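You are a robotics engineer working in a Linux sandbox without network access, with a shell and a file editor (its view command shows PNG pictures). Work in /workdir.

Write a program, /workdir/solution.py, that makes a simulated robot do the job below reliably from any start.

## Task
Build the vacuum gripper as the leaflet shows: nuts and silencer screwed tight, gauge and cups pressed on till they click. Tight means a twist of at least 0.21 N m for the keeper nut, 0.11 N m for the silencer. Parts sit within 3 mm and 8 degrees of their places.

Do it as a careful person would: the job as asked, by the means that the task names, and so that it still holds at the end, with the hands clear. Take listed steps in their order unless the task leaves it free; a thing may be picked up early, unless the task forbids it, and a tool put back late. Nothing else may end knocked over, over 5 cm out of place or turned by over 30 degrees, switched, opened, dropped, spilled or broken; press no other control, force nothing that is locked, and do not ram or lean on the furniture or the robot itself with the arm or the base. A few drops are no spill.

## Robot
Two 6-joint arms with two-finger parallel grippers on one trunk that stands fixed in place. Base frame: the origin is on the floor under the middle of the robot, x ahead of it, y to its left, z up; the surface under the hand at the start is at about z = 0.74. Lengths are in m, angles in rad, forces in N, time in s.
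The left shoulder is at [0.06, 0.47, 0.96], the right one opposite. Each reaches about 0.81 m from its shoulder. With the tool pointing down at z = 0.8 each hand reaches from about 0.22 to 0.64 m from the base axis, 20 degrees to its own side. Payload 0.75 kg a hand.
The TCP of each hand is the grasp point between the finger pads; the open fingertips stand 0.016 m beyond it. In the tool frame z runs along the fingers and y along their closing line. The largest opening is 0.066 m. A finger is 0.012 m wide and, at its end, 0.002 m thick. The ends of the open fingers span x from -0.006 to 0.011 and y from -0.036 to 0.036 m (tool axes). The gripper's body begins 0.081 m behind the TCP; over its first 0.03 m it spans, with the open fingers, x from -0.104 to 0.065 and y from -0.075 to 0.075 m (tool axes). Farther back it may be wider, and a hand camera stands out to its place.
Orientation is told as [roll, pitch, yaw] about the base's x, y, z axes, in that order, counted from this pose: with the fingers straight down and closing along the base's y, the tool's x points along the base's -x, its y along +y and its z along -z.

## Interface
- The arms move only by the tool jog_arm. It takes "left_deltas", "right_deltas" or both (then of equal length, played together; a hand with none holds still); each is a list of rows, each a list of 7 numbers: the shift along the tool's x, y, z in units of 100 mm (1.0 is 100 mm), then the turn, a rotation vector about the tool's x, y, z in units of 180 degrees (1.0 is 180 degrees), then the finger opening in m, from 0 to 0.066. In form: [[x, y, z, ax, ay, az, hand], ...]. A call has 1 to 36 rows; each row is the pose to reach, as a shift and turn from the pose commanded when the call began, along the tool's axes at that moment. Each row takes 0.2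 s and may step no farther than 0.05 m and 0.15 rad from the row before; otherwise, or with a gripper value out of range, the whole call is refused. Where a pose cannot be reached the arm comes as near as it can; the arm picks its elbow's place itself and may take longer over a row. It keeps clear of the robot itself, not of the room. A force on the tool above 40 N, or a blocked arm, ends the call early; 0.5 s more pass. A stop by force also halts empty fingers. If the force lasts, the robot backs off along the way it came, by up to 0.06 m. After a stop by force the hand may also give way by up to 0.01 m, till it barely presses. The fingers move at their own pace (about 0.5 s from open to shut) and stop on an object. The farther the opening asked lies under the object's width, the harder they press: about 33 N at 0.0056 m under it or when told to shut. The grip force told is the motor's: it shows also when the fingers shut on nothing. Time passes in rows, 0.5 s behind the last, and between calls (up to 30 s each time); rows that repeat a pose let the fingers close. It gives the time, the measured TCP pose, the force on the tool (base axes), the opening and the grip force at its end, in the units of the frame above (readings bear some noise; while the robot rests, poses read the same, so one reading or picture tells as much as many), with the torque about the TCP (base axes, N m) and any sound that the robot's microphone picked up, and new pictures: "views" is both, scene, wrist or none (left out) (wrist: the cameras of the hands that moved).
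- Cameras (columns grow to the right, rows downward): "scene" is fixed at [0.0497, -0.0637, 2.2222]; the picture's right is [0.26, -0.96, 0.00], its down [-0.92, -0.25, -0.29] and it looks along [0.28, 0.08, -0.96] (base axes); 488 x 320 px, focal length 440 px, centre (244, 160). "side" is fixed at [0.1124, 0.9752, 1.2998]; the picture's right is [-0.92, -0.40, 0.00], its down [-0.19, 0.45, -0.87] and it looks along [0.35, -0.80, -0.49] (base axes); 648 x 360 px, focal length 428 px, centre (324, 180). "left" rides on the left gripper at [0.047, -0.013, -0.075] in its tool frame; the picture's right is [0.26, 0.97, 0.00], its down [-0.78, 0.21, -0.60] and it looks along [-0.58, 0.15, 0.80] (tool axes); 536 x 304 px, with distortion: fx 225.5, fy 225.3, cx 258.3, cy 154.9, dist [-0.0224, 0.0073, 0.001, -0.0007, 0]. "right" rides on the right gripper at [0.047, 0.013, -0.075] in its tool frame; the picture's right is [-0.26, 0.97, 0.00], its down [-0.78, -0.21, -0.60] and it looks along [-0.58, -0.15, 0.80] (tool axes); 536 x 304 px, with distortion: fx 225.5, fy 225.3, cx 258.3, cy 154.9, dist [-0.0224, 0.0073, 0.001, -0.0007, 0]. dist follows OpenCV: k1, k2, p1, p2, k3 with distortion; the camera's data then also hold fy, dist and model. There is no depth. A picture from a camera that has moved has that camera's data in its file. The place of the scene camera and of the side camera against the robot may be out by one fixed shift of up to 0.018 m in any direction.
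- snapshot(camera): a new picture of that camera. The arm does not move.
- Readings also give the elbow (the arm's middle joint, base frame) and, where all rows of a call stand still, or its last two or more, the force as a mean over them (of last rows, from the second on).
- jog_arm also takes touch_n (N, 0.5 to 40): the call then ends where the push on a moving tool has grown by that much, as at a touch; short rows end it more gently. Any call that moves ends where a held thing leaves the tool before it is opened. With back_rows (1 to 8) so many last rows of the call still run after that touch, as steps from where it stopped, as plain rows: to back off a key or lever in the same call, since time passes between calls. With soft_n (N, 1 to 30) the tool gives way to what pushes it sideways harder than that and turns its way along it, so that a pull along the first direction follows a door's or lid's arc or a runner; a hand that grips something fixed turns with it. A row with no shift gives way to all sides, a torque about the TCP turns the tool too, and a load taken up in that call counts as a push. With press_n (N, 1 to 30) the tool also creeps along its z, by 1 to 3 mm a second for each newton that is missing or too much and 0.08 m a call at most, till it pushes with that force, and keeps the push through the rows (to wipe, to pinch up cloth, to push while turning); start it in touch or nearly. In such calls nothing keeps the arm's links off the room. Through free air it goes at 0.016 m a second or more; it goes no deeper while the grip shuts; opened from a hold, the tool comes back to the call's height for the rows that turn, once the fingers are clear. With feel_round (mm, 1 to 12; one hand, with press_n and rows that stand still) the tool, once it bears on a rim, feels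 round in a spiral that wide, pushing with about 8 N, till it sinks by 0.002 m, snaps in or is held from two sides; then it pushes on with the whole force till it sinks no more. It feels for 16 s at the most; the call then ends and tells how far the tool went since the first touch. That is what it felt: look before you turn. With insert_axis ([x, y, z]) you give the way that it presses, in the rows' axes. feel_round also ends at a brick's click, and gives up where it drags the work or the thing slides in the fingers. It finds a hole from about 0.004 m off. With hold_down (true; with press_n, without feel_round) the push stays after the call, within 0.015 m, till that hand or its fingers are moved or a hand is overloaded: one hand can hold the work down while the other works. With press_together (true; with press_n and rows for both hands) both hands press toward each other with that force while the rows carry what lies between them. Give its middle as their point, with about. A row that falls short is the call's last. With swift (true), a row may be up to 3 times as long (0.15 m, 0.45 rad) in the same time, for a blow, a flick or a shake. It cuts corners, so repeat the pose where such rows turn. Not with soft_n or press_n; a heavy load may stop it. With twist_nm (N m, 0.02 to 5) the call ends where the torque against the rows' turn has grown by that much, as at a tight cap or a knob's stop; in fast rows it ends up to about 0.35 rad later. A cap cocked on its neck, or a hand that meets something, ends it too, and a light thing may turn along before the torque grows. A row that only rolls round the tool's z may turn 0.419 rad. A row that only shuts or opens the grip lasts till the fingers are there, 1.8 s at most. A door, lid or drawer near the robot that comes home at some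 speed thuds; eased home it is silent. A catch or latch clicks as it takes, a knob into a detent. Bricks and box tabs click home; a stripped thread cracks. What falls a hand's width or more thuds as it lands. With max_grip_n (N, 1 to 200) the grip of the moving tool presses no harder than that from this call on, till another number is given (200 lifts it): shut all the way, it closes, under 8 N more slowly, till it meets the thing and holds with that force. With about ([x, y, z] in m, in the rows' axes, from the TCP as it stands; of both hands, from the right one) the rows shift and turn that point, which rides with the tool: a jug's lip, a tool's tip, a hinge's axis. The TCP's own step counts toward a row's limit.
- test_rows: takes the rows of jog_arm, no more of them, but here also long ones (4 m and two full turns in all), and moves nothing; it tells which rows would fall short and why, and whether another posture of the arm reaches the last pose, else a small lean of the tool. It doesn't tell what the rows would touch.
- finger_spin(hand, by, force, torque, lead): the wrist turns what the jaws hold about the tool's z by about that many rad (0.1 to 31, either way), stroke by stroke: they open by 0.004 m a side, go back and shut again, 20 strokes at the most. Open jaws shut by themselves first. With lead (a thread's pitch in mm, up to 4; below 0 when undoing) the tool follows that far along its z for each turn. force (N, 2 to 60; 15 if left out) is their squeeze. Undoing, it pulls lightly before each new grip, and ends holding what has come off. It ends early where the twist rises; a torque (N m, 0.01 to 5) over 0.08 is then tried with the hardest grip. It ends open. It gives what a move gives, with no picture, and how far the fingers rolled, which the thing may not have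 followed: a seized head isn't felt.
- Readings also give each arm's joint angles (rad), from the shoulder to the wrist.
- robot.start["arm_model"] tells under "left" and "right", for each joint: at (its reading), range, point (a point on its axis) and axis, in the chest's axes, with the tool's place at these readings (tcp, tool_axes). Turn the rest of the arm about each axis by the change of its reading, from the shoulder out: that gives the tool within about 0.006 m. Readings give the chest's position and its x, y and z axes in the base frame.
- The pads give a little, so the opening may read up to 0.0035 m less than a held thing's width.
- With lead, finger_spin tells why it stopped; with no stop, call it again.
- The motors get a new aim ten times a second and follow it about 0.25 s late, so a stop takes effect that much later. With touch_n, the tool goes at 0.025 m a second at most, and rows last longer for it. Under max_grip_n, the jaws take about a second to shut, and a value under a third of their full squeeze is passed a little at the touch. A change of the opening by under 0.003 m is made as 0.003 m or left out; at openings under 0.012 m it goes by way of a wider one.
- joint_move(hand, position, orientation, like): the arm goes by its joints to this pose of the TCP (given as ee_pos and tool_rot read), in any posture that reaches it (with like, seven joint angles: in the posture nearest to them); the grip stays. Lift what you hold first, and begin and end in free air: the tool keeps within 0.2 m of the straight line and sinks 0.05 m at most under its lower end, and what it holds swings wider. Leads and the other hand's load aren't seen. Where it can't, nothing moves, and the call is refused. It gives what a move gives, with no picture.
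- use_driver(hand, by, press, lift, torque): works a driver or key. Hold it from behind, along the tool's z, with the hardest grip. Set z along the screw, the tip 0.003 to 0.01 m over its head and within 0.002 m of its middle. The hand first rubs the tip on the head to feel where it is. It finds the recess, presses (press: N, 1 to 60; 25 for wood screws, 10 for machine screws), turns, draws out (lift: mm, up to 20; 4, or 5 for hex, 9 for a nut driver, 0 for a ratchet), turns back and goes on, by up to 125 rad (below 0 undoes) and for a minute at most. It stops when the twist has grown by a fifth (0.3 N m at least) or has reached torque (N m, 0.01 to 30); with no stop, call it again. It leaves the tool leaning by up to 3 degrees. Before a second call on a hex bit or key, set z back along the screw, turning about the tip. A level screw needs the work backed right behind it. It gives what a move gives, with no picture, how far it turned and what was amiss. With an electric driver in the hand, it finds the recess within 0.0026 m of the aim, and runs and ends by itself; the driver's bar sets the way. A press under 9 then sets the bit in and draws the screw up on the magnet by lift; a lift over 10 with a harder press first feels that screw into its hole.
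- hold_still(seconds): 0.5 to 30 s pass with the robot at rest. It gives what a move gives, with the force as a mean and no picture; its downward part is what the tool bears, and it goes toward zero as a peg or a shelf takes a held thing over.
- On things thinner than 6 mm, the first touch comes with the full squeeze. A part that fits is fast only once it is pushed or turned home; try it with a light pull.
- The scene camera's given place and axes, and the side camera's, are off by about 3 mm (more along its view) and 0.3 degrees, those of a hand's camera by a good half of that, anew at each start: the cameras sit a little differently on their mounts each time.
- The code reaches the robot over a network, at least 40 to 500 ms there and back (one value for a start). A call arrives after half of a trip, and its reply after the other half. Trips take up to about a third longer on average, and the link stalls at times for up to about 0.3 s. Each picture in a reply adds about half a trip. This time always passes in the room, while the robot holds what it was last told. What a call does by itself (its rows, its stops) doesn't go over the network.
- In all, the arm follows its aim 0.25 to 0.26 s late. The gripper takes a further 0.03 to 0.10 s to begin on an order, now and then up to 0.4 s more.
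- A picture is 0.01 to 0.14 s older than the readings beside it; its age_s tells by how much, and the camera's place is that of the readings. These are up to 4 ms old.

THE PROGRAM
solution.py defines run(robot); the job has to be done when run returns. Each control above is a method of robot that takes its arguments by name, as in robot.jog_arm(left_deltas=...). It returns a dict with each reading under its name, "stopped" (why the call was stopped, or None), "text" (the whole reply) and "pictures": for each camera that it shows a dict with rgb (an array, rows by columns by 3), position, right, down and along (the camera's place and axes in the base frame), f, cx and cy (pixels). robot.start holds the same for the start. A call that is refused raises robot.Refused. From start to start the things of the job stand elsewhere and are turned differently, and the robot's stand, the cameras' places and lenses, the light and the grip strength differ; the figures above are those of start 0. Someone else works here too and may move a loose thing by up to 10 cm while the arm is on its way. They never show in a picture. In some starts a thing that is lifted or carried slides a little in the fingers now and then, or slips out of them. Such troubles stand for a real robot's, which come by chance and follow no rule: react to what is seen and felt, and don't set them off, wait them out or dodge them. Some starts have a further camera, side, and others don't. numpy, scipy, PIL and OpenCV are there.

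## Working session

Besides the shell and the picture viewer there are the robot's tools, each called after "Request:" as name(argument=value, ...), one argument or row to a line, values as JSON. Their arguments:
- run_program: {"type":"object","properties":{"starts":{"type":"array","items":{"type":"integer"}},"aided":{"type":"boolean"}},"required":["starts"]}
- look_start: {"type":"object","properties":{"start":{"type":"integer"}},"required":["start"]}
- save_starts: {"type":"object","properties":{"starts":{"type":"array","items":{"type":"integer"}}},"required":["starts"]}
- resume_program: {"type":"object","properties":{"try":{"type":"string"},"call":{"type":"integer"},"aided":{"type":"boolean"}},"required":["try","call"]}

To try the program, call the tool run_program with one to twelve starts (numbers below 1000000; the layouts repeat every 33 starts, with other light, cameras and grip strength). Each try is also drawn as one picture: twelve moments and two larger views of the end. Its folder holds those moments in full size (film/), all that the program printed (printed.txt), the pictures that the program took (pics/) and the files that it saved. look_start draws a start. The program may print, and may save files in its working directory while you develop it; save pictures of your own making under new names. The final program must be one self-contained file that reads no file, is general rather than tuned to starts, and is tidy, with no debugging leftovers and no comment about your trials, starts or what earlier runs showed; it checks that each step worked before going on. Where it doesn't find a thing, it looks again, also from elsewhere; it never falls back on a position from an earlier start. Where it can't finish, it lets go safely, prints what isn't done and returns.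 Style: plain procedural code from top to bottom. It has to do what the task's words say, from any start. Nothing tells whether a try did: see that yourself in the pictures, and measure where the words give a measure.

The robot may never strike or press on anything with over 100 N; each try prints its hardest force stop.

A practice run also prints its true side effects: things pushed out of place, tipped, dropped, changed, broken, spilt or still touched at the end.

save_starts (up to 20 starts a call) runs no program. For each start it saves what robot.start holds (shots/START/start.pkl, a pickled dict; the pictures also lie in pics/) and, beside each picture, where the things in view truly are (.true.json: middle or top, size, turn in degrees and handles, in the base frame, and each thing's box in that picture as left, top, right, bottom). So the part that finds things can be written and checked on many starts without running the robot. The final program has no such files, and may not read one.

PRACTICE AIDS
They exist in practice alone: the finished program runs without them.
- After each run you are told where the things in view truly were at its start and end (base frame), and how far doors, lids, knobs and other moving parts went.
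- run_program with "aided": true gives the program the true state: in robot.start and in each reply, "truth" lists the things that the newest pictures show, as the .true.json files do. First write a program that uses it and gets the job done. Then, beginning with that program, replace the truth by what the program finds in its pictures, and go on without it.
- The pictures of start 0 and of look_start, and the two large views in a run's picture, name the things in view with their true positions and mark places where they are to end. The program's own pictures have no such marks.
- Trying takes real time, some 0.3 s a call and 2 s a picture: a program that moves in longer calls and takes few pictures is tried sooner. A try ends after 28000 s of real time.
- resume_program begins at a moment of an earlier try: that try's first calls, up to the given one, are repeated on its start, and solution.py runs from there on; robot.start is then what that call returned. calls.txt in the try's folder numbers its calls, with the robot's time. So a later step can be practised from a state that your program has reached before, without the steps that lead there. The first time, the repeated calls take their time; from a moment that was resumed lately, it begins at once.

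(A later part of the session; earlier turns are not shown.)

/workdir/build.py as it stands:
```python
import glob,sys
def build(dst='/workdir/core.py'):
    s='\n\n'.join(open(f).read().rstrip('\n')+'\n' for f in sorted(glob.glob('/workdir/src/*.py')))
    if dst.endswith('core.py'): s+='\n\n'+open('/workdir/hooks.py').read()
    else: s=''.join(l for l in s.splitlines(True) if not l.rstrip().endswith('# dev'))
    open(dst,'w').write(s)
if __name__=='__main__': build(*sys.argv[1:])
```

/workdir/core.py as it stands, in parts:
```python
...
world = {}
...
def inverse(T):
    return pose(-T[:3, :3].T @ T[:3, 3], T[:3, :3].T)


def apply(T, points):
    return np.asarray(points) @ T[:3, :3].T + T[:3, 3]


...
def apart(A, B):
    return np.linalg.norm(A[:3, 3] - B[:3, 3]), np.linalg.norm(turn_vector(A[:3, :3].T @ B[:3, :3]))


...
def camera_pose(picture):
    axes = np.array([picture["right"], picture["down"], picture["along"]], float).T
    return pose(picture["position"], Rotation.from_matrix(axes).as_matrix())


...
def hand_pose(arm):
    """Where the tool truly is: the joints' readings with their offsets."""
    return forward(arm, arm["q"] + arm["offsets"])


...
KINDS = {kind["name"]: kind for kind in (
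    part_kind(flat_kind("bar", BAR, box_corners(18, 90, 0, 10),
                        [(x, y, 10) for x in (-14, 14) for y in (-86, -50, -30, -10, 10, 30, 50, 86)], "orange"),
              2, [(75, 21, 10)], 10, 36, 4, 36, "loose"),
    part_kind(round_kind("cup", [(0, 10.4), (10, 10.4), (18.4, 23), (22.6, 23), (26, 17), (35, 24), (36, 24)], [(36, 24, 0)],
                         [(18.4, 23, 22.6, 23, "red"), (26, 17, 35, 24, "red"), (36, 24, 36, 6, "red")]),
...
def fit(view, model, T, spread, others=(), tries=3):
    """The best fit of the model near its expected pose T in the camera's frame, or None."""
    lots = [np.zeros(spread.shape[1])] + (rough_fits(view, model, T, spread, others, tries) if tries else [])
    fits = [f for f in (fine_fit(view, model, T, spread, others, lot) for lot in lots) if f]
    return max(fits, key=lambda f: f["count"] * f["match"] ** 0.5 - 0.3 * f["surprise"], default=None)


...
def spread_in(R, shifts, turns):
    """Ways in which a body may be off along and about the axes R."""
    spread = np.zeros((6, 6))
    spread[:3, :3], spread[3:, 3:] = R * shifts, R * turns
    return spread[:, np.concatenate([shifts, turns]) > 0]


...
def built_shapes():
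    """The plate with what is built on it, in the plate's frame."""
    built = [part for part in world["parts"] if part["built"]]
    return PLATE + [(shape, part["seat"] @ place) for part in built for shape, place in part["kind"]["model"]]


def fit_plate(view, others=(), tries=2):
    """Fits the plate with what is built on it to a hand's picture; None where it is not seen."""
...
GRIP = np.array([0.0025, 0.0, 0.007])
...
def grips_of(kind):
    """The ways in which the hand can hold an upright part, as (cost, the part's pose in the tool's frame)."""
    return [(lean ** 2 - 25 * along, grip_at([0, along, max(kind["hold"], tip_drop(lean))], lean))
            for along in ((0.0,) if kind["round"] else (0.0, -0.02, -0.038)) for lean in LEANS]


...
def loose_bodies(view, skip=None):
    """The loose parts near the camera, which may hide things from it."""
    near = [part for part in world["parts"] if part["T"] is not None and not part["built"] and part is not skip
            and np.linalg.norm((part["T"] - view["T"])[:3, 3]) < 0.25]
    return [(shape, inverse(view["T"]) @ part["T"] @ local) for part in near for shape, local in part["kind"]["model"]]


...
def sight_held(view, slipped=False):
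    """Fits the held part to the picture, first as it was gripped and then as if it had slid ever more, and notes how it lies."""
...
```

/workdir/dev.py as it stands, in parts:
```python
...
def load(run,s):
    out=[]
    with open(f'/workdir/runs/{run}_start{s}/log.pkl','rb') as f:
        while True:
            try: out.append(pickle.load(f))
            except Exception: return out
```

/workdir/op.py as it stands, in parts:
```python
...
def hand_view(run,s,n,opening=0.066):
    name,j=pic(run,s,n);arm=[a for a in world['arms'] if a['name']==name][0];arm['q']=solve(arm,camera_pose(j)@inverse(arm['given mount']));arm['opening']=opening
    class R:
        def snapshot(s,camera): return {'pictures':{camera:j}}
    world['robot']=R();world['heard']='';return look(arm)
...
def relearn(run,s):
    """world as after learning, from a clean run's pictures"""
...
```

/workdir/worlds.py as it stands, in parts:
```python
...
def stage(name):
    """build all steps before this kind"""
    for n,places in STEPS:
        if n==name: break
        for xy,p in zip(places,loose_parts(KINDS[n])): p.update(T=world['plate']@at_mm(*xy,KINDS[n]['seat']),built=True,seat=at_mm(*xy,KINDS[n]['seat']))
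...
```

```bash
cd /workdir && cat worlds.py | head -60; cat src/c_edges.py | sed -n 120,210p; cat src/e_calibrate.py; ls runs | tail -30; ls runs/040_start532 | head
```

```text
"""cache of surveyed worlds, one a layout"""
from sv import *
import pickle
def table():
    out={}
    for run in('028','027','026','025','023','022','021','020'):
        for s in starts(run): out.setdefault(s%33,(run,s))
    return out
def get(l):
    W=pickle.load(open('/workdir/worlds.pkl','rb'))[l];world.clear();world.update(W);world['built']=list(PLATE)
    for p in world['parts']: p['kind']=KINDS[p['kind']];p.setdefault('hint',None);p.setdefault('dropped',False)
    world['felt wrong']=[];world['doubt']=np.diag(DOUBT**2)
def stage(name):
    """build all steps before this kind"""
    for n,places in STEPS:
        if n==name: break
        for xy,p in zip(places,loose_parts(KINDS[n])): p.update(T=world['plate']@at_mm(*xy,KINDS[n]['seat']),built=True,seat=at_mm(*xy,KINDS[n]['seat']))
if __name__=='__main__':
    out={}
    for l,(run,s) in sorted(table().items()):
        v,P,tr=survey_of(run,s);W={k:world[k] for k in('arms','plate','table','furniture','covers','empty','handled','leeway')}
        W['covers']=[(a,list(b)) for a,b in W['covers']];W['parts']=[dict(p,kind=p['kind']['name']) for p in world['parts']];out[l]=pickle.loads(pickle.dumps(W))
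        print(l,run,s,mm(P[:2,3],0),'lost',[p['kind'] for p in W['parts'] if p['T'] is None],'leaflet',mm(world['furniture'][1][:2],0),round(world['furniture'][1][5]*1000),'table',mm(world['table'].min(0),0),mm(world['table'].max(0),0),flush=True)
    pickle.dump(out,open('worlds.pkl','wb'))


def blurred_maps(view, blur):
    maps = edge_maps(view)
    if blur not in maps:
        kernel = np.ones((blur + 1 | 1, blur + 1 | 1), np.uint8)
        maps[blur] = np.array([cv2.GaussianBlur(cv2.dilate(m, kernel), (0, 0), blur / 2) for m in maps[0]])
    return maps[blur]


def pixel_jacobian(view, points, centre, spread):
    """How each point moves in the picture with each column of spread, a shift and a turn about centre."""
    motion = spread[None, :3] + np.cross(spread[3:].T[None], (points - centre)[:, None]).transpose(0, 2, 1)
    scale = np.array([view["K"][0, 0], view["K"][1, 1]])[None, :, None] / points[:, 2, None, None]
    return scale * (motion[:, :2] - (points[:, :2] / points[:, 2:])[:, :, None] * motion[:, 2:])


def rough_fits(view, model, T, spread, others, count):
    """Up to count likely offsets of the model from T, in units of spread's columns, by drawing ever closer lots."""
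    points, normals, contrast = visible_edges(view, model, T, others)
    if len(points) < 8:
        return []
    rng = np.random.default_rng(1)
    pick = rng.permutation(len(points))[:160]
    points, normals, contrast = points[pick], normals[pick], contrast[pick]
    way = np.rint(np.arctan2(normals[:, 1], normals[:, 0]) * 6 / math.pi + 6 * (contrast < 0)).astype(int) % 12
    layer = way + 12 * (contrast != 0)
    J = pixel_jacobian(view, points, T[:3, 3], spread)
    across = np.einsum("ni,nik->nk", normals, J)
    stiffness = across.T @ across / len(points)
    h, w = view["free"].shape
    lots = rng.normal(size=(2500, spread.shape[1])) * 1.3
    for blur in (4, 2, 0):
        twists = lots @ spread.T
        turned = np.einsum("mij,nj->mni", Rotation.from_rotvec(twists[:, 3:]).as_matrix(), points - T[:3, 3])
        uv = np.rint(pixels(view, turned + T[:3, 3] + twists[:, None, :3]))
        seen = blurred_maps(view, blur)[layer, uv[..., 1].clip(0, h - 1).astype(int), uv[..., 0].clip(0, w - 1).astype(int)]
        order = np.argsort(0.004 * (lots ** 2).sum(1) - seen.mean(1))
        best = []
        for lot in lots[order[:400]]:
            if len(best) < (12 if blur else count) and all((lot - b) @ stiffness @ (lot - b) > 3 + blur for b in best):
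                best.append(lot)
        root = np.linalg.cholesky(np.linalg.inv(stiffness * len(lot) / (0.8 * blur + 0.1) ** 2 + 2 * np.eye(len(lot))))
        lots = np.repeat(best, 150, 0) + rng.normal(size=(150 * len(best), len(lot))) @ root.T
    return best


def nearest_edges(view, uv, normals, contrast, reach):
    """For each point the distance along its normal to the likeliest edge, and that edge's strength."""
    steps = np.arange(-reach - 2, reach + 2.01, 0.5)
    line = uv[:, None] + steps[None, :, None] * normals[:, None]
    along = (normals[:, ::-1] * [1, -1])[:, None]
    profile = sum(sample(view["rgb"], line + k * along) for k in (-1.0, 0.0, 1.0)) / 3
    slope = (2 * (profile[:, 3:-1] - profile[:, 1:-3]) + profile[:, 4:] - profile[:, :-4]) / 4
    steps = steps[2:-2]
    size = np.where(contrast[:, None] == 0, np.sqrt((slope ** 2).mean(2)), contrast[:, None] * slope.mean(2))
    strength = edge_strength(slope, profile[:, 2:-2].mean(2), contrast[:, None])
    peak = np.zeros(size.shape, bool)
    peak[:, 1:-1] = (size[:, 1:-1] >= size[:, :-2]) & (size[:, 1:-1] > size[:, 2:])
    k = np.argmax(peak * strength * np.exp(-0.5 * (steps / (0.7 * reach)) ** 2), 1).clip(1, len(steps) - 2)
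    i = np.arange(len(uv))
    a, b, c = size[i, k - 1], size[i, k], size[i, k + 1]
    return steps[k] + 0.25 * ((a - c) / np.minimum(a - 2 * b + c, -1e-6)).clip(-1, 1), strength[i, k] * peak[i, k]


def fine_fit(view, model, T, spread, others, lot):
    """The model's pose that best joins the picture's edges with the expectation T, with measures of the fit."""
    for reach, slack in ((4, 2.0), (3, 1.2), (2, 0.7), (2, 0.5), (2, 0.5)):
        B = nudged(T, spread @ lot, T[:3, 3])
        points, normals, contrast = visible_edges(view, model, B, others)
        if len(points) < 8:
            return None
        offset, strength = nearest_edges(view, pixels(view, points), normals, contrast, reach)
        full = np.einsum("ni,nik->nk", normals, pixel_jacobian(view, points, B[:3, 3], np.eye(6)))
        J, step = full @ spread, np.zeros(len(lot))
        for _ in range(3):
            miss = offset - J @ step
            weight = strength ** 2 / (1 + (miss / (1.5 * slack)) ** 2) ** 2 / (2 * slack) ** 2
            H = (J.T * weight) @ J + np.eye(len(lot))
            step = np.linalg.solve(H, J.T @ (weight * offset) - lot)
        lot = lot + step
    met = strength * np.exp(-0.5 * (miss / 0.7) ** 2)
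    return {"T": nudged(T, spread @ lot, T[:3, 3]), "match": met.mean(), "count": met.sum(), "surprise": lot @ lot,
            "information": (full.T * weight) @ full}


def fit(view, model, T, spread, others=(), tries=3):
    """The best fit of the model near its expected pose T in the camera's frame, or None."""
    lots = [np.zeros(spread.shape[1])] + (rough_fits(view, model, T, spread, others, tries) if tries else [])
    fits = [f for f in (fine_fit(view, model, T, spread, others, lot) for lot in lots) if f]
    return max(fits, key=lambda f: f["count"] * f["match"] ** 0.5 - 0.3 * f["surprise"], default=None)
# ------------------------------- the hands' cameras, and the arms' true places

ARM_DOUBT = np.array([0.02, 0.01, 0.015, 0.055, 0.022, 0.02] + [0.0017] * 3 + [0.0035] * 3)
DOUBT = np.concatenate([[0.012, 0.012, 0.001, 0.005], ARM_DOUBT, ARM_DOUBT])


def spread_about(centre, pivot, shift, angle):
    """Six ways in which a body at centre may be off: by shifts, and by turns about pivot."""
    spread = np.diag([shift] * 3 + [angle] * 3).astype(float)
    spread[:3, 3:] = np.cross(np.eye(3) * angle, centre - pivot).T
    return spread


def spread_in(R, shifts, turns):
    """Ways in which a body may be off along and about the axes R."""
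    spread = np.zeros((6, 6))
    spread[:3, :3], spread[3:, 3:] = R * shifts, R * turns
    return spread[:, np.concatenate([shifts, turns]) > 0]


def square_root(covariance):
    values, vectors = np.linalg.eigh(covariance)
    return vectors * np.sqrt(np.maximum(values, 1e-14))


def look(arm):
    """A picture of the hand's camera with the fingers masked, and the camera's true pose."""
    view = take_picture(arm["name"])
    for side in (-1, 1):
        for points in (BLADE, KNUCKLE):
            mask_hull(view, apply(inverse(arm["mount"]), (points + [0, arm["opening"] / 2, 0]) * [1, side, 1]), 3)
    view.update(T=hand_pose(arm) @ arm["mount"], q=arm["q"].copy(), arm=arm)
    return view


def expectation(arm, q, body):
    """A body's pose in the hand's camera, and how it moves with the arm's twelve errors."""
    tool, axes, points = chain(arm, q + arm["offsets"])
    camera = tool @ arm["mount"]
    back, centre = camera[:3, :3].T, body[:3, 3]
    shifts = np.vstack([np.cross(axes, centre - points), tool[:3, :3].T, np.cross(tool[:3, :3].T, centre - camera[:3, 3])])
    turns = np.vstack([axes, np.zeros((3, 3)), tool[:3, :3].T])
    J = np.zeros((6, len(DOUBT)))
    J[:, arm["slot"]] = -np.vstack([back @ shifts.T, back @ turns.T])
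    return inverse(camera) @ body, J, back


def plate_expectation(arm, q):
    T, J, back = expectation(arm, q, world["plate"])
    J[:3, :3], J[3:, 3] = back, back[:, 2]
    return T, J, spread_about(T[:3, 3], np.zeros(3), 0.0004, 0.0016)


def calibrate():
    """Solves for the plate's place, the joints' offsets and the cameras' mounts from all sightings of the plate."""
    for _ in range(3):
        H, g = np.diag(DOUBT ** -2.0), -world["errors"] / DOUBT ** 2
        for arm, q, found in world["sightings"]:
            T, J, noise = plate_expectation(arm, q)
            miss = np.concatenate([found["T"][:3, 3] - T[:3, 3], turn_vector(found["T"][:3, :3] @ T[:3, :3].T)])
            W = found["information"] @ np.linalg.inv(np.eye(6) + noise @ noise.T @ found["information"])
            if found.setdefault("rounds", 0) > 1:
                W = W / (1 + miss @ W @ miss / 20)
            found["rounds"] += 1
            H, g = H + J.T @ W @ J, g + J.T @ W @ miss
        world["errors"] = errors = world["errors"] + np.linalg.solve(H, g)
        world["plate"] = shifted(world["plate guess"] @ pose(np.zeros(3), about_z(errors[3])), errors[:3])
        for arm in world["arms"]:
            own = errors[arm["slot"]]
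            arm["offsets"], arm["mount"] = own[:6], nudged(arm["given mount"], own[6:], arm["given mount"][:3, 3])
    world["doubt"] = np.linalg.inv(H)


def built_shapes():
    """The plate with what is built on it, in the plate's frame."""
    built = [part for part in world["parts"] if part["built"]]
    return PLATE + [(shape, part["seat"] @ place) for part in built for shape, place in part["kind"]["model"]]


def fit_plate(view, others=(), tries=2):
    """Fits the plate with what is built on it to a hand's picture; None where it is not seen."""
    T, J, noise = plate_expectation(view["arm"], view["q"])
    spread = square_root(2 * J @ world["doubt"] @ J.T + 2 * noise @ noise.T)
    found = fit(view, built_shapes(), T, spread, others, tries)
    seen = found and found["match"] > 0.5 and found["count"] > 20 and found["surprise"] < 25
    if not seen and view["arm"].get("learnt"):
        say("  plate", fs(found))  # dev
        more = spread_in(view["T"][:3, :3].T, [0.004, 0.004, 0.002], [0.01, 0.01, 0.025])
        found = fit(view, built_shapes(), T, square_root(spread @ spread.T + more @ more.T), others, 4)
        seen = found and found["match"] > 0.55 and found["count"] > 40
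    return found if seen else None


def sight_plate(view, others=(), tries=2):
    """Fits the plate to a hand's picture, learns from it, and sets the camera's pose by it."""
    found = fit_plate(view, others, tries)
    if found:
        world["sightings"].append((view["arm"], view["q"], found))
        calibrate()
        view["T"] = world["plate"] @ inverse(found["T"])
    return found
036_start514
036_start515
036_start516
036_start517
036_start518
036_start519
036_start520
036_start521
036_start522
036_start523
037_start520
038_start202
038_start212
038_start520
039_start517
039_start519
039_start520
039_start522
040_start524
040_start525
040_start526
040_start527
040_start528
040_start529
040_start530
040_start531
040_start532
040_start533
040_start534
040_start535
calls.txt
film
film.png
pics
printed.txt
solution.py
```

```bash
cd /workdir && cat mont.py; grep -h "PULL" runs/*/notes.txt runs/*/printed.txt 2>/dev/null | cut -c1-130 | tail -80
```

```text
import cv2,numpy as np,sys
def mont(files,dst,cols,s=1,labels=None):
    ims=[]
    for i,f in enumerate(files):
        im=cv2.imread(f) if isinstance(f,str) else f
        if im is None: continue
        im=cv2.resize(im,None,fx=s,fy=s,interpolation=cv2.INTER_CUBIC) if s!=1 else im.copy()
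        lab=labels[i] if labels else (f[-28:] if isinstance(f,str) else str(i))
        cv2.putText(im,lab,(3,14),cv2.FONT_HERSHEY_SIMPLEX,0.45,(0,255,255),1)
        ims.append(im)
    h=max(i.shape[0] for i in ims);w=max(i.shape[1] for i in ims)
    rows=(len(ims)+cols-1)//cols
    M=np.zeros((rows*h,cols*w,3),np.uint8)
    for i,im in enumerate(ims):
        M[i//cols*h:i//cols*h+im.shape[0],i%cols*w:i%cols*w+im.shape[1]]=im
    cv2.imwrite(dst,M)
if __name__=='__main__':
    mont(sys.argv[4:],sys.argv[1],int(sys.argv[2]),float(sys.argv[3]))
 824/1482 #615 PULL 1.5 from 6.5 arc 1.0 F [-3.0, -8.0, -14.0] M [0.14, -0.39, 0.06] op 28.2 
1037/2210 #693 PULL 0.7 from 6.5 arc 1.4 F [-0.0, -6.0, -18.0] M [0.11, -0.1, -0.03] op 28.2 
1301/3067 #804 PULL 1.8 from 3.1 arc 1.4 F [-10.0, 8.0, -12.0] M [-0.4, -0.13, 0.14] op 31.9 
 764/1405 #571 PULL -0.4 from 6.3 arc 1.4 F [18.0, 20.0, -9.0] M [-0.16, -0.09, -0.1] op 28.9 
1016/2414 #671 PULL 0.6 from 4.8 arc 2.4 F [13.0, 18.0, -6.0] M [-0.09, -0.16, -0.12] op 28.9 
1364/3478 #829 PULL -1.2 from 4.3 arc 3.8 F [16.0, 13.0, -9.0] M [-0.03, -0.05, -0.06] op 31.9 
 733/1235 #535 PULL -0.3 from 6.7 arc 0.7 F [9.0, 9.0, -12.0] M [-0.14, 0.09, -0.05] op 28.5 
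 972/2217 #637 PULL -0.4 from 5.7 arc 1.7 F [4.0, 4.0, -12.0] M [0.17, -0.33, 0.0] op 28.1 
1292/3236 #775 PULL -0.1 from 5.1 arc 3.8 F [-3.0, -3.0, -17.0] M [0.2, -0.37, -0.01] op 31.4 
 864/1583 #584 PULL 4.5 from 4.9 arc 2.6 F [-7.0, 4.0, -17.0] M [-0.06, -0.05, -0.04] op 28.2 
1391/2861 #781 PULL 0.6 from 5.6 arc 3.8 F [3.0, -3.0, -22.0] M [-0.03, -0.14, -0.02] op 28.2 
1680/3651 #912 PULL 2.3 from 3.6 arc 1.0 F [-2.0, 0.0, -14.0] M [-0.42, -0.07, 0.06] op 31.9 
 732/1308 #514 PULL 2.7 from 5.3 arc 2.4 F [-11.0, 9.0, -16.0] M [0.05, 0.03, -0.05] op 28.8 
 703/1351 #544 PULL 2.6 from 5.1 arc 2.8 F [-8.0, -10.0, -15.0] M [-0.01, -0.12, -0.04] op 28.8 
 733/1378 #577 PULL 1.4 from 5.8 arc 2.4 F [2.0, 2.0, -16.0] M [0.06, -0.36, 0.02] op 28.3 
 929/2189 #649 PULL 1.0 from 4.5 arc 3.8 F [5.0, 3.0, -11.0] M [0.34, -0.51, -0.01] op 28.3 
1176/3013 #765 PULL 0.1 from 6.0 arc 1.6 F [5.0, 5.0, -15.0] M [0.0, -0.46, -0.3] op 31.8 
 763/1277 #520 PULL 0.2 from 6.0 arc 1.4 F [21.0, 22.0, -9.0] M [-0.04, -0.19, -0.08] op 28.8 
1015/2296 #625 PULL 0.8 from 6.0 arc 2.1 F [2.0, -0.0, -14.0] M [0.3, -0.33, -0.02] op 28.1 
1353/3431 #772 PULL 1.5 from 4.0 arc 3.8 F [-9.0, -5.0, -16.0] M [-0.06, 0.06, 0.03] op 31.5 
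 749/1266 #534 PULL 3.5 from 4.7 arc 3.8 F [-10.0, 6.0, -17.0] M [-0.3, -0.48, 0.01] op 28.7 
 750/1248 #559 PULL 4.0 from 6.0 arc 1.4 F [-0.0, 0.0, -4.0] M [0.12, -0.1, 0.05] op 28.2 
 769/1346 #574 PULL 1.4 from 6.0 arc 1.0 F [0.0, -1.0, -14.0] M [0.22, -0.51, 0.06] op 28.2 
1036/2455 #692 PULL 0.8 from 4.4 arc 1.7 F [-6.0, -9.0, -20.0] M [0.45, -0.42, -0.04] op 28.2 
1352/3516 #832 PULL 1.7 from 3.7 arc 3.8 F [-0.0, 0.0, -14.0] M [0.61, -0.55, -0.06] op 31.6 
 755/1393 #560 PULL -0.9 from 6.1 arc 2.4 F [6.0, -7.0, -14.0] M [-0.21, -0.11, 0.06] op 28.1 
 981/2227 #644 PULL -0.0 from 7.9 arc 0.7 F [7.0, 10.0, -9.0] M [-0.21, -0.05, -0.11] op 28.6 
1242/3086 #758 PULL -1.4 from 5.2 arc 0.7 F [5.0, -6.0, -8.0] M [-0.24, -0.11, 0.07] op 32.4 
 839/1445 #552 PULL 1.1 from 4.8 arc 3.8 F [4.0, -1.0, -14.0] M [-0.27, -0.29, -0.01] op 28.6 
1096/2206 #652 PULL 0.0 from 5.8 arc 3.8 F [6.0, -3.0, -17.0] M [-0.36, -0.25, 0.01] op 28.4 
1383/3044 #782 PULL 4.2 from 6.0 arc 2.1 F [-5.0, 5.0, -13.0] M [-0.32, -0.12, 0.03] op 31.4 
1759/3891 #990 PULL 3.2 from 3.8 arc 3.8 F [-4.0, 5.0, -15.0] M [-0.3, -0.32, -0.03] op 32.8 
 855/1650 #590 PULL 4.2 seen 19.6 to 21.4 from 6.6 arc 2.4 F [-7.0, -15.0, -17.0] M [0.35, -0.46, 0.08] op 28.3 
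1070/2667 #672 PULL 0.8 seen 17.9 to 19.7 from 4.6 arc 3.8 F [-3.0, -8.0, -16.0] M [0.11, -0.18, 0.0] op 28.4 
1345/3522 #796 PULL -0.8 seen 5.5 to 5.6 from 6.1 arc 0.7 F [4.0, -10.0, -12.0] M [-0.42, -0.07, -0.06] op 31.8 
 758/1494 #579 PULL -0.1 seen 19.9 to 19.9 from 5.7 arc 1.4 F [8.0, 6.0, -10.0] M [-0.11, 0.21, -0.12] op 29.0 
1020/2760 #694 PULL 2.4 seen 19.0 to 20.2 from 5.0 arc 2.1 F [-6.0, -10.0, -17.0] M [-0.29, -0.03, -0.04] op 28.3 
1454/3927 #905 PULL -0.8 seen 5.2 to 5.2 from 5.3 arc 3.8 F [5.0, 4.0, -10.0] M [0.25, -0.43, -0.01] op 32.0 
 924/1758 #602 PULL 2.7 seen 18.6 to 20.6 from 4.7 arc 2.8 F [-17.0, 10.0, -19.0] M [-0.32, -0.39, 0.02] op 28.4 
1157/2730 #690 PULL -0.5 seen 20.4 to 20.4 from 7.1 arc 0.7 F [9.0, 11.0, -13.0] M [0.04, -0.2, -0.02] op 28.1 
1452/3612 #826 PULL 5.5 seen 6.8 to 11.6 from 4.9 arc 0.9 F [2.0, -4.0, -4.0] M [0.1, 0.17, -0.03] op 32.4 
1480/3699 #847 PULL 0.2 seen 4.9 to 4.9 from 4.3 arc 0.7 F [6.0, -7.0, -8.0] M [-0.24, -0.12, 0.02] op 32.0 
 800/1526 #570 PULL -0.1 seen 19.1 to 19.2 from 4.9 arc 2.6 F [4.0, -5.0, -11.0] M [0.08, 0.24, -0.1] op 28.5 
1002/2289 #649 PULL 0.4 seen 18.7 to 19.1 from 3.8 arc 1.4 F [-0.0, -3.0, -17.0] M [-0.1, -0.24, -0.04] op 28.1 
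1261/3174 #765 PULL -0.2 seen 5.4 to 5.4 from 5.5 arc 0.9 F [5.0, -8.0, -9.0] M [-0.33, -0.01, -0.01] op 31.9 
 824/1588 #581 PULL 0.6 seen 18.7 to 18.9 from 5.1 arc 2.1 F [17.0, -14.0, -5.0] M [-0.16, 0.14, 0.0] op 28.3 
1058/2674 #670 PULL 0.3 seen 20.8 to 20.8 from 6.0 arc 1.7 F [10.0, 14.0, -8.0] M [0.08, -0.33, -0.05] op 28.1 
1369/3606 #808 PULL 0.3 seen 4.5 to 4.8 from 4.5 arc 2.4 F [-2.0, -2.0, -14.0] M [0.2, -0.45, -0.03] op 32.7 
 788/1477 #599 PULL 1.3 seen 19.8 to 19.9 from 5.6 arc 0.7 F [-3.0, -6.0, -13.0] M [0.28, -0.35, 0.08] op 28.1 
1020/2448 #691 PULL 0.6 seen 19.7 to 19.8 from 6.5 arc 1.4 F [1.0, -4.0, -15.0] M [0.42, -0.37, 0.15] op 28.1 
1282/3335 #811 PULL 0.1 seen 7.2 to 7.3 from 6.2 arc 0.9 F [-4.0, 2.0, -10.0] M [-0.06, 0.21, -0.02] op 31.7 
 820/1558 #547 PULL 0.6 seen 18.0 to 18.3 from 3.9 arc 3.8 F [-3.0, 2.0, -16.0] M [-0.35, -0.37, 0.05] op 28.4 
1072/2499 #643 PULL -0.0 seen 18.4 to 18.6 from 5.1 arc 3.8 F [-4.0, -1.0, -21.0] M [-0.32, -0.29, 0.07] op 28.1 
1335/3383 #756 PULL 1.1 seen 6.8 to 7.1 from 6.3 arc 1.9 F [-2.0, -1.0, -14.0] M [-0.39, -0.15, 0.0] op 31.4 
 996/1720 #563 PULL 2.0 seen 19.7 to 19.9 from 6.7 arc 1.4 F [-0.0, -4.0, -13.0] M [0.25, -0.32, 0.15] op 28.6 
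1314/3129 #678 PULL 0.3 seen 18.5 to 18.6 from 4.7 arc 1.7 F [-8.0, -13.0, -22.0] M [0.32, -0.33, -0.05] op 28.1 
1708/4289 #832 PULL 1.1 seen 4.8 to 5.1 from 3.9 arc 3.8 F [-5.0, -2.0, -16.0] M [0.29, -0.46, -0.03] op 31.5 
 786/1507 #576 PULL 1.9 seen 20.2 to 21.1 from 5.7 arc 2.4 F [-4.0, 0.0, -13.0] M [-0.08, 0.27, -0.09] op 28.8 
 997/2335 #657 PULL -0.5 seen 20.3 to 20.4 from 6.8 arc 0.3 F [-2.0, -2.0, -17.0] M [0.28, -0.26, 0.02] op 28.2 
1256/3253 #772 PULL 0.4 seen 7.3 to 7.2 from 6.7 arc 0.7 F [3.0, -4.0, -8.0] M [-0.3, 0.04, 0.09] op 31.7 
 960/1747 #589 PULL 0.0 seen 19.6 to 20.0 from 6.3 arc 3.8 F [4.0, -3.0, -15.0] M [-0.27, -0.4, -0.02] op 28.0 
1223/2760 #682 PULL 0.6 seen 19.3 to 19.8 from 5.6 arc 3.8 F [-1.0, -0.0, -21.0] M [-0.27, -0.05, 0.03] op 28.0 
1527/3703 #811 PULL 2.3 seen 3.6 to 6.5 from 4.9 arc 3.8 F [-2.0, 2.0, -16.0] M [-0.44, -0.45, -0.02] op 31.4 
1368/2501 #188 PULL 2.0 seen 19.0 to 19.4 from 4.8 arc 2.4 F [3.0, 1.0, -12.0] M [-0.21, -0.03, -0.12] op 28.2 
1584/3513 #266 PULL -0.7 seen 18.6 to 18.6 from 5.7 arc 3.8 F [3.0, 3.0, -12.0] M [0.23, -0.26, 0.05] op 28.6 
```

```bash
cd /workdir && ls runs/040_start532/pics | sed -n 1,12p; ls runs/040_start532/pics | wc -l; cat runs/040_start532/pics/932_*.json; echo; ls runs/040_start532/pics | grep -E "^9[0-4]" | grep png | tr '\n' ' '; grep -c snapshot runs/040_start532/calls.txt; head -12 runs/040_start532/calls.txt
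```

```text
000_left.json
000_left.png
000_right.json
000_right.png
000_scene.json
000_scene.png
000_side.json
000_side.png
004_scene.json
004_scene.png
007_left.json
007_left.png
576
{"position": [0.4536, -0.0869, 0.9047], "right": [0.6973, 0.7168, 0.0027], "down": [0.5972, -0.583, 0.5508], "along": [0.3964, -0.3825, -0.8346], "f": 225.5, "cx": 258.3, "cy": 154.9, "fy": 225.3, "dist": [-0.0224, 0.0073, 0.001, -0.0007, 0], "model": "radial", "age_s": 0.031}
900_left.png 903_right.png 905_right.png 907_right.png 909_right.png 912_right.png 914_right.png 916_right.png 919_right.png 921_right.png 923_right.png 932_right.png 934_right.png 938_right.png 941_right.png 944_right.png 947_right.png 284
1 5.7 s jog_arm
2 9.5 s jog_arm
3 9.8 s snapshot
4 20.0 s jog_arm
5 20.3 s snapshot
6 23.8 s jog_arm
7 24.1 s snapshot
8 28.0 s jog_arm
9 28.3 s snapshot
10 31.1 s jog_arm
11 31.4 s snapshot
12 38.2 s jog_arm
```

```bash
cd /workdir && python mont.py v/m.png 2 1.5 runs/040_start532/pics/{923,932,934,938}_right.png; ls v | tail -3
```

```text
t423_432.jpg
t423_437.jpg
t423_527.jpg
```

View /workdir/v/m.png

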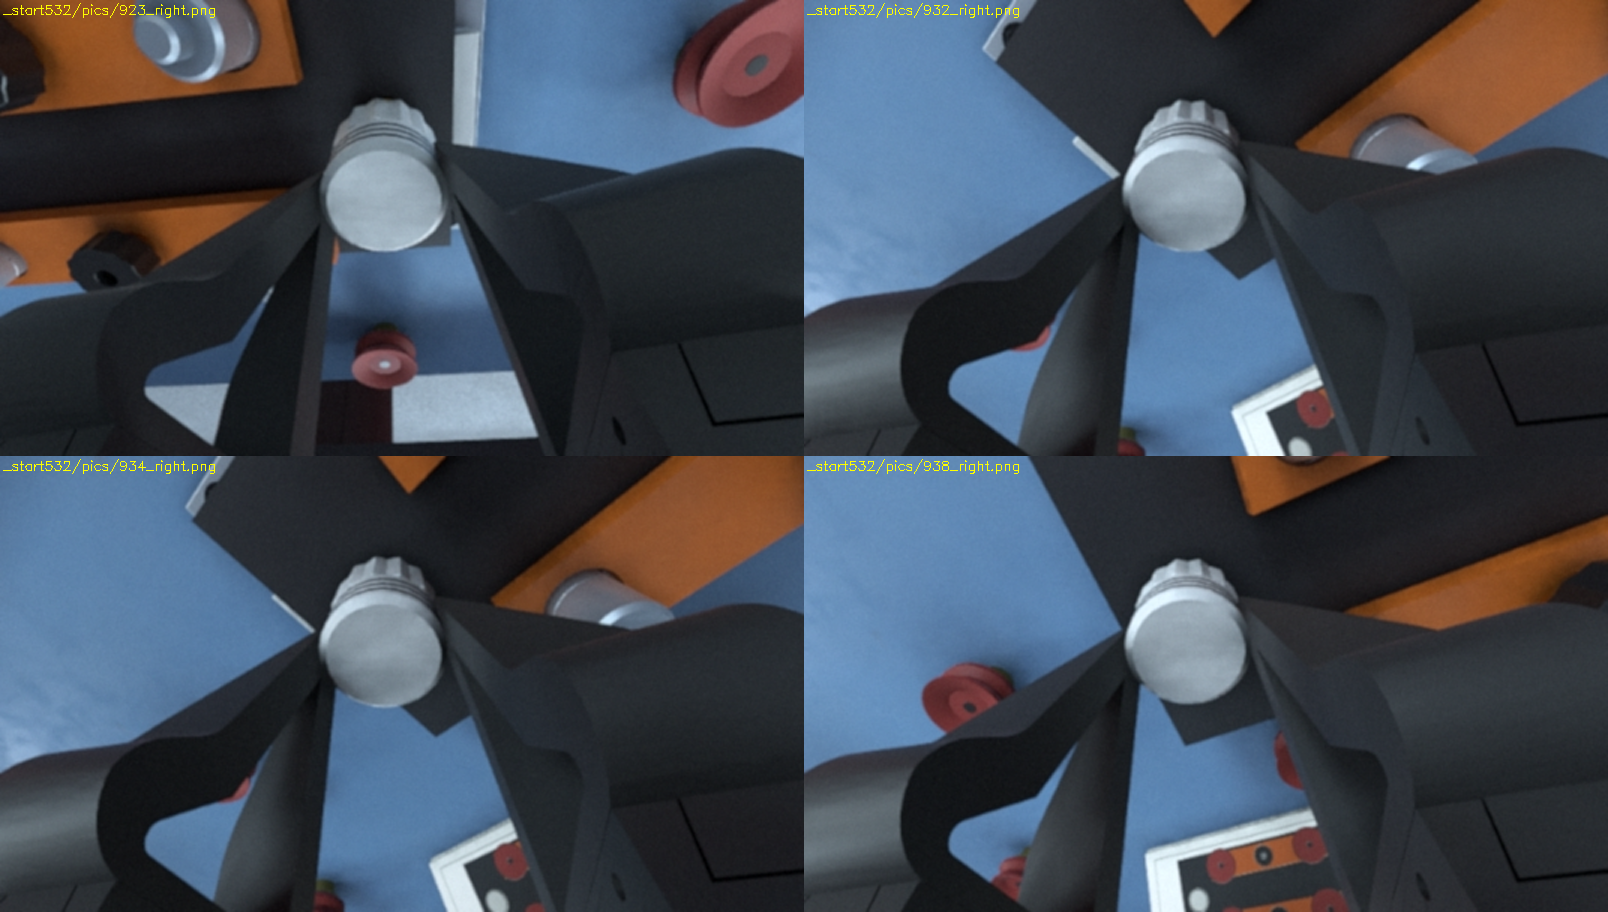

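```bash
cd /workdir && python build.py >/dev/null; cat > pull.py <<'EOF'
from op import *
import core,sys
core.SHOW[0]=False
def pairs(run,s):
    fs_=sorted((int(re.search(r'/(\d+)_[a-z]+.json',f)[1]),f) for f in glob.glob('/workdir/runs/%s_start%d/pics/*t.json'%(run,s)))
    J=[(n,re.search(r'_([a-z]+).json',f)[1],json.load(open(f))) for n,f in fs_ if n>0]
    out=[]
    for (n0,c0,a),(n1,c1,b),(n2,c2,c) in zip(J,J[1:],J[2:]):
        if c0==c1==c2 and n2==n1+2 and n1-n0>=4:
            arm=[x for x in world['arms'] if x['name']==c0][0]
            A,B,C=[camera_pose(j)@inverse(arm['given mount']) for j in(a,b,c)]
            if apart(A,B)[1]>0.2 and apart(A,B)[0]<0.04 and apart(B,C)[0]<0.012 and apart(B,C)[1]<0.08 and (B-A)[2,3]<-0.003:
                out.append((arm,n0,n1,n2,B))
    return out
def old(view,T,kind):
    f=fit_plate(view,[(sh,T@pl) for sh,pl in kind['model']]+loose_bodies(view));return f
def study(run,s,measures):
    relearn(run,s);core.say=lambda *a:None
    for p in world['parts']:p['T']=None
    for arm,n0,n1,n2,B in pairs(run,s):
        L=apply(inverse(world['plate']),B[:3,3]);name='silencer' if L[1]<-0.07 else 'nut';kind=KINDS[name]
        for p in world['parts']:p.update(T=None,built=False)
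        stage(name)
        for a in world['arms']:a['held']=None
        arm['held']=[p for p in world['parts'] if p['kind'] is kind][0]
        op=kind['width']-0.001;best=None;v=hand_view(run,s,n0,op)
        for c,g in grips_of(kind):
            arm['in hand']=g;f=sight_held(v)
            if f and (not best or f['match']>best[0]):best=f['match'],arm['in hand']
        if not best: print(run,s,n1,name,'not held');continue
        arm['in hand']=best[1];T=inverse(arm['mount'])@best[1]
        v1=hand_view(run,s,n1,op);H1=hand_pose(arm);f1=old(v1,T,kind)
        v2=hand_view(run,s,n2,op);H2=hand_pose(arm);f2=old(v2,T,kind)
        h=lambda f:(inverse(f['T'])@T)[2,3]*1000 if f else math.nan
        print(run,s,n1,name,'read %.1f'%(1000*(apply(H2,GRIP)-apply(H1,GRIP))[2]),'old %.1f -> %.1f'%(h(f1),h(f2)),'count %d'%(f1['count'] if f1 else 0),*[m(v1,v2,f1,T,kind,h) for m in measures],flush=True)
def new(v1,v2,f1,T,kind,h):
    if not f1: return 'none'
    others=[(sh,T@pl) for sh,pl in kind['model']]
    R=f1['T'][:3,:3];spread=spread_in(R,[0.002,0.002,0.003],[0.015,0.015,0.01])
    spread[:3]+=np.cross(spread[3:].T,f1['T'][:3,3]-T[:3,3]).T
    g1=fit(v1,built_shapes(),f1['T'],spread,others,0)
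    g2=fit(v2,built_shapes(),g1['T'],spread,others,3)
    return 'new %.1f -> %.1f (%.1f) m %.2f %.2f'%(h(g1),h(g2),h(g2)-h(g1),g1['match'],g2['match'])
if __name__=='__main__':
    for a in sys.argv[1:]:
        run,s=a.split(':');study(run,int(s),[new])
EOF
timeout 500 python pull.py 040:532 040:529 040:530
```

```text
040 532 932 silencer read 4.4 old 2.8 -> 6.4 count 87 new 2.5 -> 2.6 (0.1) m 0.82 0.85
040 529 637 nut read 3.2 old 18.8 -> 20.4 count 230 new 18.7 -> 19.4 (0.7) m 0.84 0.85
```

```bash
cd /workdir && sed -i 's/if c0==c1==c2 and n2==n1+2 and n1-n0>=4:/if c0==c1==c2 and n2<=n1+3 and n1-n0>=4:/; s/apart(A,B)\[0\]<0.04 and apart(B,C)\[0\]<0.012 and apart(B,C)\[1\]<0.08 and (B-A)\[2,3\]<-0.003/apart(A,B)[0]<0.04 and apart(B,C)[0]<0.015 and apart(B,C)[1]<0.1 and (B-A)[2,3]<0.002/' pull.py; grep -l "PULL 5.5 seen" runs/*/notes.txt runs/*/printed.txt; grep -l "PULL 2.3 seen 3.6" runs/*/notes.txt;  ls runs/040_start530/pics | grep png | tr '\n' ' ' | cut -c1500-4000; timeout 500 python pull.py 040:532 040:530
```

```text
runs/028_start214/notes.txt
runs/028_start240/notes.txt
ght.png 406_right.png 408_right.png 410_right.png 422_right.png 425_left.png 427_left.png 430_left.png 432_left.png 435_left.png 437_left.png 439_left.png 441_left.png 443_left.png 445_left.png 447_left.png 449_left.png 451_left.png 459_left.png 461_left.png 463_left.png 465_left.png 468_left.png 470_left.png 472_left.png 474_left.png 476_left.png 478_left.png 488_left.png 491_scene.png 493_right.png 495_right.png 497_right.png 500_right.png 502_right.png 504_right.png 506_right.png 508_right.png 510_right.png 513_right.png 515_right.png 517_right.png 532_right.png 534_right.png 536_right.png 538_right.png 540_right.png 543_right.png 546_right.png 548_right.png 550_right.png 552_right.png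 554_right.png 556_right.png 575_right.png 579_scene.png 581_right.png 583_right.png 585_right.png 588_right.png 590_right.png 592_right.png 594_right.png 596_right.png 598_right.png 600_right.png 602_right.png 604_right.png 606_right.png 609_right.png 616_right.png 620_right.png 622_right.png 624_right.png 626_right.png 628_right.png 630_right.png 632_right.png 640_right.png 647_right.png 655_right.png 662_right.png 670_right.png 677_right.png 685_right.png 692_right.png 698_right.png 701_right.png 704_right.png 706_right.png 709_right.png 711_right.png 713_right.png 715_right.png 717_right.png 724_right.png 728_right.png 730_right.png 732_right.png 734_right.png 736_right.png 738_right.png 740_right.png 746_right.png 751_right.png 757_right.png 762_right.png 767_right.png 773_right.png 778_right.png 784_right.png 788_scene.png 790_left.png 792_left.png 794_left.png 797_left.png 799_left.png 801_left.png 803_left.png 814_left.png 817_scene.png 819_left.png 821_left.png 823_left.png 825_left.png 828_left.png 830_left.png 835_left.png 838_right.png 840_right.png 842_right.png 845_right.png 847_right.png 849_right.png 852_right.png 854_right.png 865_right.png 869_right.png 871_right.png 873_right.png 875_right.png 878_right.png 882_right.png 885_right.png 890_right.png 896_right.png 900_scene.png 902_right.png 904_right.png 906_right.png 909_right.png 911_right.png 913_right.png 915_right.png 917_right.png 919_right.png 935_right.png 937_right.png 939_right.png 941_right.png 944_right.png 946_right.png 948_right.png 950_right.png 962_right.png 964_right.png 966_right.png 968_right.png 971_right.png 973_right.png 975_right.png 977_right.png 979_right.png 981_right.png 997_right.png 999_right.png 
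040 532 932 silencer read 4.4 old 2.8 -> 6.4 count 87 new 2.5 -> 2.6 (0.1) m 0.82 0.85
```

```bash
cd /workdir && A=$(ls -d runs/0{28,29,30,33,36,40}_start* | sed 's/runs\///; s/_start/:/'); echo $A | wc -w; cat > pull2.py <<'EOF'
from pull import *
for a in sys.argv[1:]:
    run,s=a.split(':');s=int(s)
    try:
        get(s%33)
        if pairs(run,s): study(run,s,[new])
    except Exception as e: print(a,'ERR',repr(e)[:80])
EOF
set -- $A; n=$#; h=$((n/2)); (timeout 570 python pull2.py ${@:1:$h} > v/p1.txt &  timeout 570 python pull2.py ${@:$((h+1))} > v/p2.txt; wait); cat v/p1.txt v/p2.txt
```

```text
72
028 210 719 nut read 1.7 old 18.2 -> 20.0 count 203 new 18.2 -> 20.0 (1.8) m 0.64 0.63
028 210 845 silencer read 0.1 old 5.7 -> 5.7 count 209 new 5.7 -> 5.8 (0.1) m 0.71 0.74
028 212 623 nut read -0.1 old 19.8 -> 19.9 count 243 new 19.8 -> 19.9 (0.0) m 0.73 0.72
028 212 743 nut read 1.5 old 19.3 -> 20.6 count 255 new 19.3 -> 20.6 (1.3) m 0.74 0.74
028 212 959 silencer read 0.1 old 5.6 -> 5.6 count 71 new 5.5 -> 5.5 (0.0) m 0.84 0.83
028 214 648 nut read 3.1 old 18.9 -> 20.4 count 198 new 19.0 -> 19.8 (0.7) m 0.85 0.82
028 214 879 silencer read 5.0 old 6.8 -> 11.5 count 262 new 6.8 -> 11.6 (4.8) m 0.78 0.78
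028 214 901 silencer read 0.5 old 5.0 -> 5.1 count 246 new 5.1 -> 5.1 (0.0) m 0.80 0.78
028 219 612 nut read 0.3 old 19.6 -> 19.7 count 215 new 19.8 -> 19.9 (0.1) m 0.83 0.83
028 219 696 nut read 0.7 old 18.7 -> 19.1 count 273 new 18.7 -> 19.1 (0.4) m 0.66 0.65
028 219 815 silencer read 0.1 old 5.5 -> 5.5 count 221 new 5.6 -> 5.7 (0.1) m 0.80 0.80
028 224 628 nut read 0.2 old 19.1 -> 19.1 count 191 new 19.2 -> 18.8 (-0.4) m 0.71 0.71
028 224 863 silencer read -0.1 old 5.3 -> 5.4 count 90 new 5.2 -> 5.3 (0.1) m 0.82 0.82
028 226 642 nut read 1.0 old 20.0 -> 20.1 count 276 new 20.0 -> 20.1 (0.1) m 0.75 0.75
028 226 739 nut read 0.4 old 19.9 -> 20.0 count 331 new 19.9 -> 20.0 (0.1) m 0.63 0.64
028 226 862 silencer read 0.7 old 6.9 -> 7.1 count 271 new 6.8 -> 6.9 (0.1) m 0.74 0.73
028 232 594 nut read 0.8 old 18.5 -> 18.9 count 222 new 18.4 -> 18.7 (0.2) m 0.76 0.76
028 232 695 nut read 0.7 old 18.5 -> 18.7 count 146 new 18.4 -> 18.5 (0.1) m 0.62 0.61
028 232 811 silencer read 1.7 old 8.3 -> 8.6 count 166 new 8.2 -> 7.9 (-0.3) m 0.71 0.73
028 235 611 nut read 1.4 old 19.9 -> 20.1 count 222 new 20.0 -> 20.1 (0.1) m 0.70 0.71
028 235 730 nut read 0.6 old 18.5 -> 18.7 count 209 new 18.5 -> 18.6 (0.1) m 0.60 0.59
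028 235 888 silencer read 1.2 old 3.7 -> 3.9 count 72 new 3.8 -> 3.8 (0.0) m 0.87 0.86
028 239 622 nut read 0.9 old 20.0 -> 20.6 count 188 new 20.1 -> 20.4 (0.3) m 0.77 0.78
028 239 707 nut read 0.4 old 20.3 -> 20.4 count 279 new 20.2 -> 20.2 (-0.0) m 0.76 0.77
028 239 825 silencer read 0.2 old 7.3 -> 7.2 count 221 new 7.3 -> 7.3 (0.0) m 0.66 0.68
028 240 636 nut read 0.4 old 19.6 -> 19.8 count 215 new 19.5 -> 19.6 (0.1) m 0.76 0.76
028 240 734 nut read 1.0 old 19.7 -> 20.4 count 161 new 20.1 -> 20.3 (0.3) m 0.63 0.63
028 240 865 silencer read 2.2 old 3.7 -> 4.8 count 163 new 4.5 -> 4.8 (0.3) m 0.69 0.69
029 333 963 silencer read 3.3 old 4.3 -> 4.8 count 103 new 4.4 -> 4.3 (-0.1) m 0.86 0.85
029 336 706 nut read 9.7 old 20.5 -> 30.3 count 233 new 20.4 -> 30.3 (9.8) m 0.68 0.70
029 336 725 nut read 8.6 old 21.3 -> 29.8 count 333 new 21.1 -> 29.4 (8.3) m 0.74 0.72
029 340 895 silencer read 7.1 old 5.6 -> 6.0 count 145 new 5.5 -> 5.7 (0.2) m 0.68 0.68
030 415 670 nut read 5.4 old 20.0 -> 25.3 count 281 new 20.0 -> 25.2 (5.2) m 0.70 0.69
030 415 816 silencer read 2.3 old 5.3 -> 5.5 count 259 new 5.3 -> 5.4 (0.1) m 0.68 0.68
030 419 609 nut read 2.8 old 18.8 -> 21.8 count 140 new 18.9 -> 19.7 (0.7) m 0.76 0.76
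030 421 576 nut read 4.3 old 20.7 -> 25.0 count 283 new 20.7 -> 25.0 (4.3) m 0.77 0.78
033 508 846 silencer read 2.2 old 6.8 -> 6.8 count 150 new 6.7 -> 6.8 (0.1) m 0.67 0.69
033 511 614 nut read 5.9 old 20.6 -> 26.2 count 154 new 20.9 -> 26.3 (5.4) m 0.71 0.72
033 511 669 nut read 2.6 old 18.8 -> 20.0 count 199 new 18.7 -> 19.2 (0.4) m 0.72 0.71
036 514 595 nut read 3.1 old 19.9 -> 20.3 count 304 new 19.9 -> 20.2 (0.4) m 0.80 0.80
040 525 698 nut read 2.7 old 19.0 -> 20.8 count 187 new 19.0 -> 19.6 (0.5) m 0.74 0.72
040 527 962 silencer read 3.4 old 3.3 -> 6.9 count 89 new 3.2 -> 3.3 (0.2) m 0.85 0.85
040 529 637 nut read 3.2 old 18.8 -> 20.4 count 230 new 18.7 -> 19.4 (0.7) m 0.84 0.85
040 531 960 silencer read 7.7 old 5.1 -> 6.1 count 85 new 5.1 -> 5.2 (0.1) m 0.84 0.86
040 532 932 silencer read 4.4 old 2.8 -> 6.4 count 87 new 2.5 -> 2.6 (0.1) m 0.82 0.85
```

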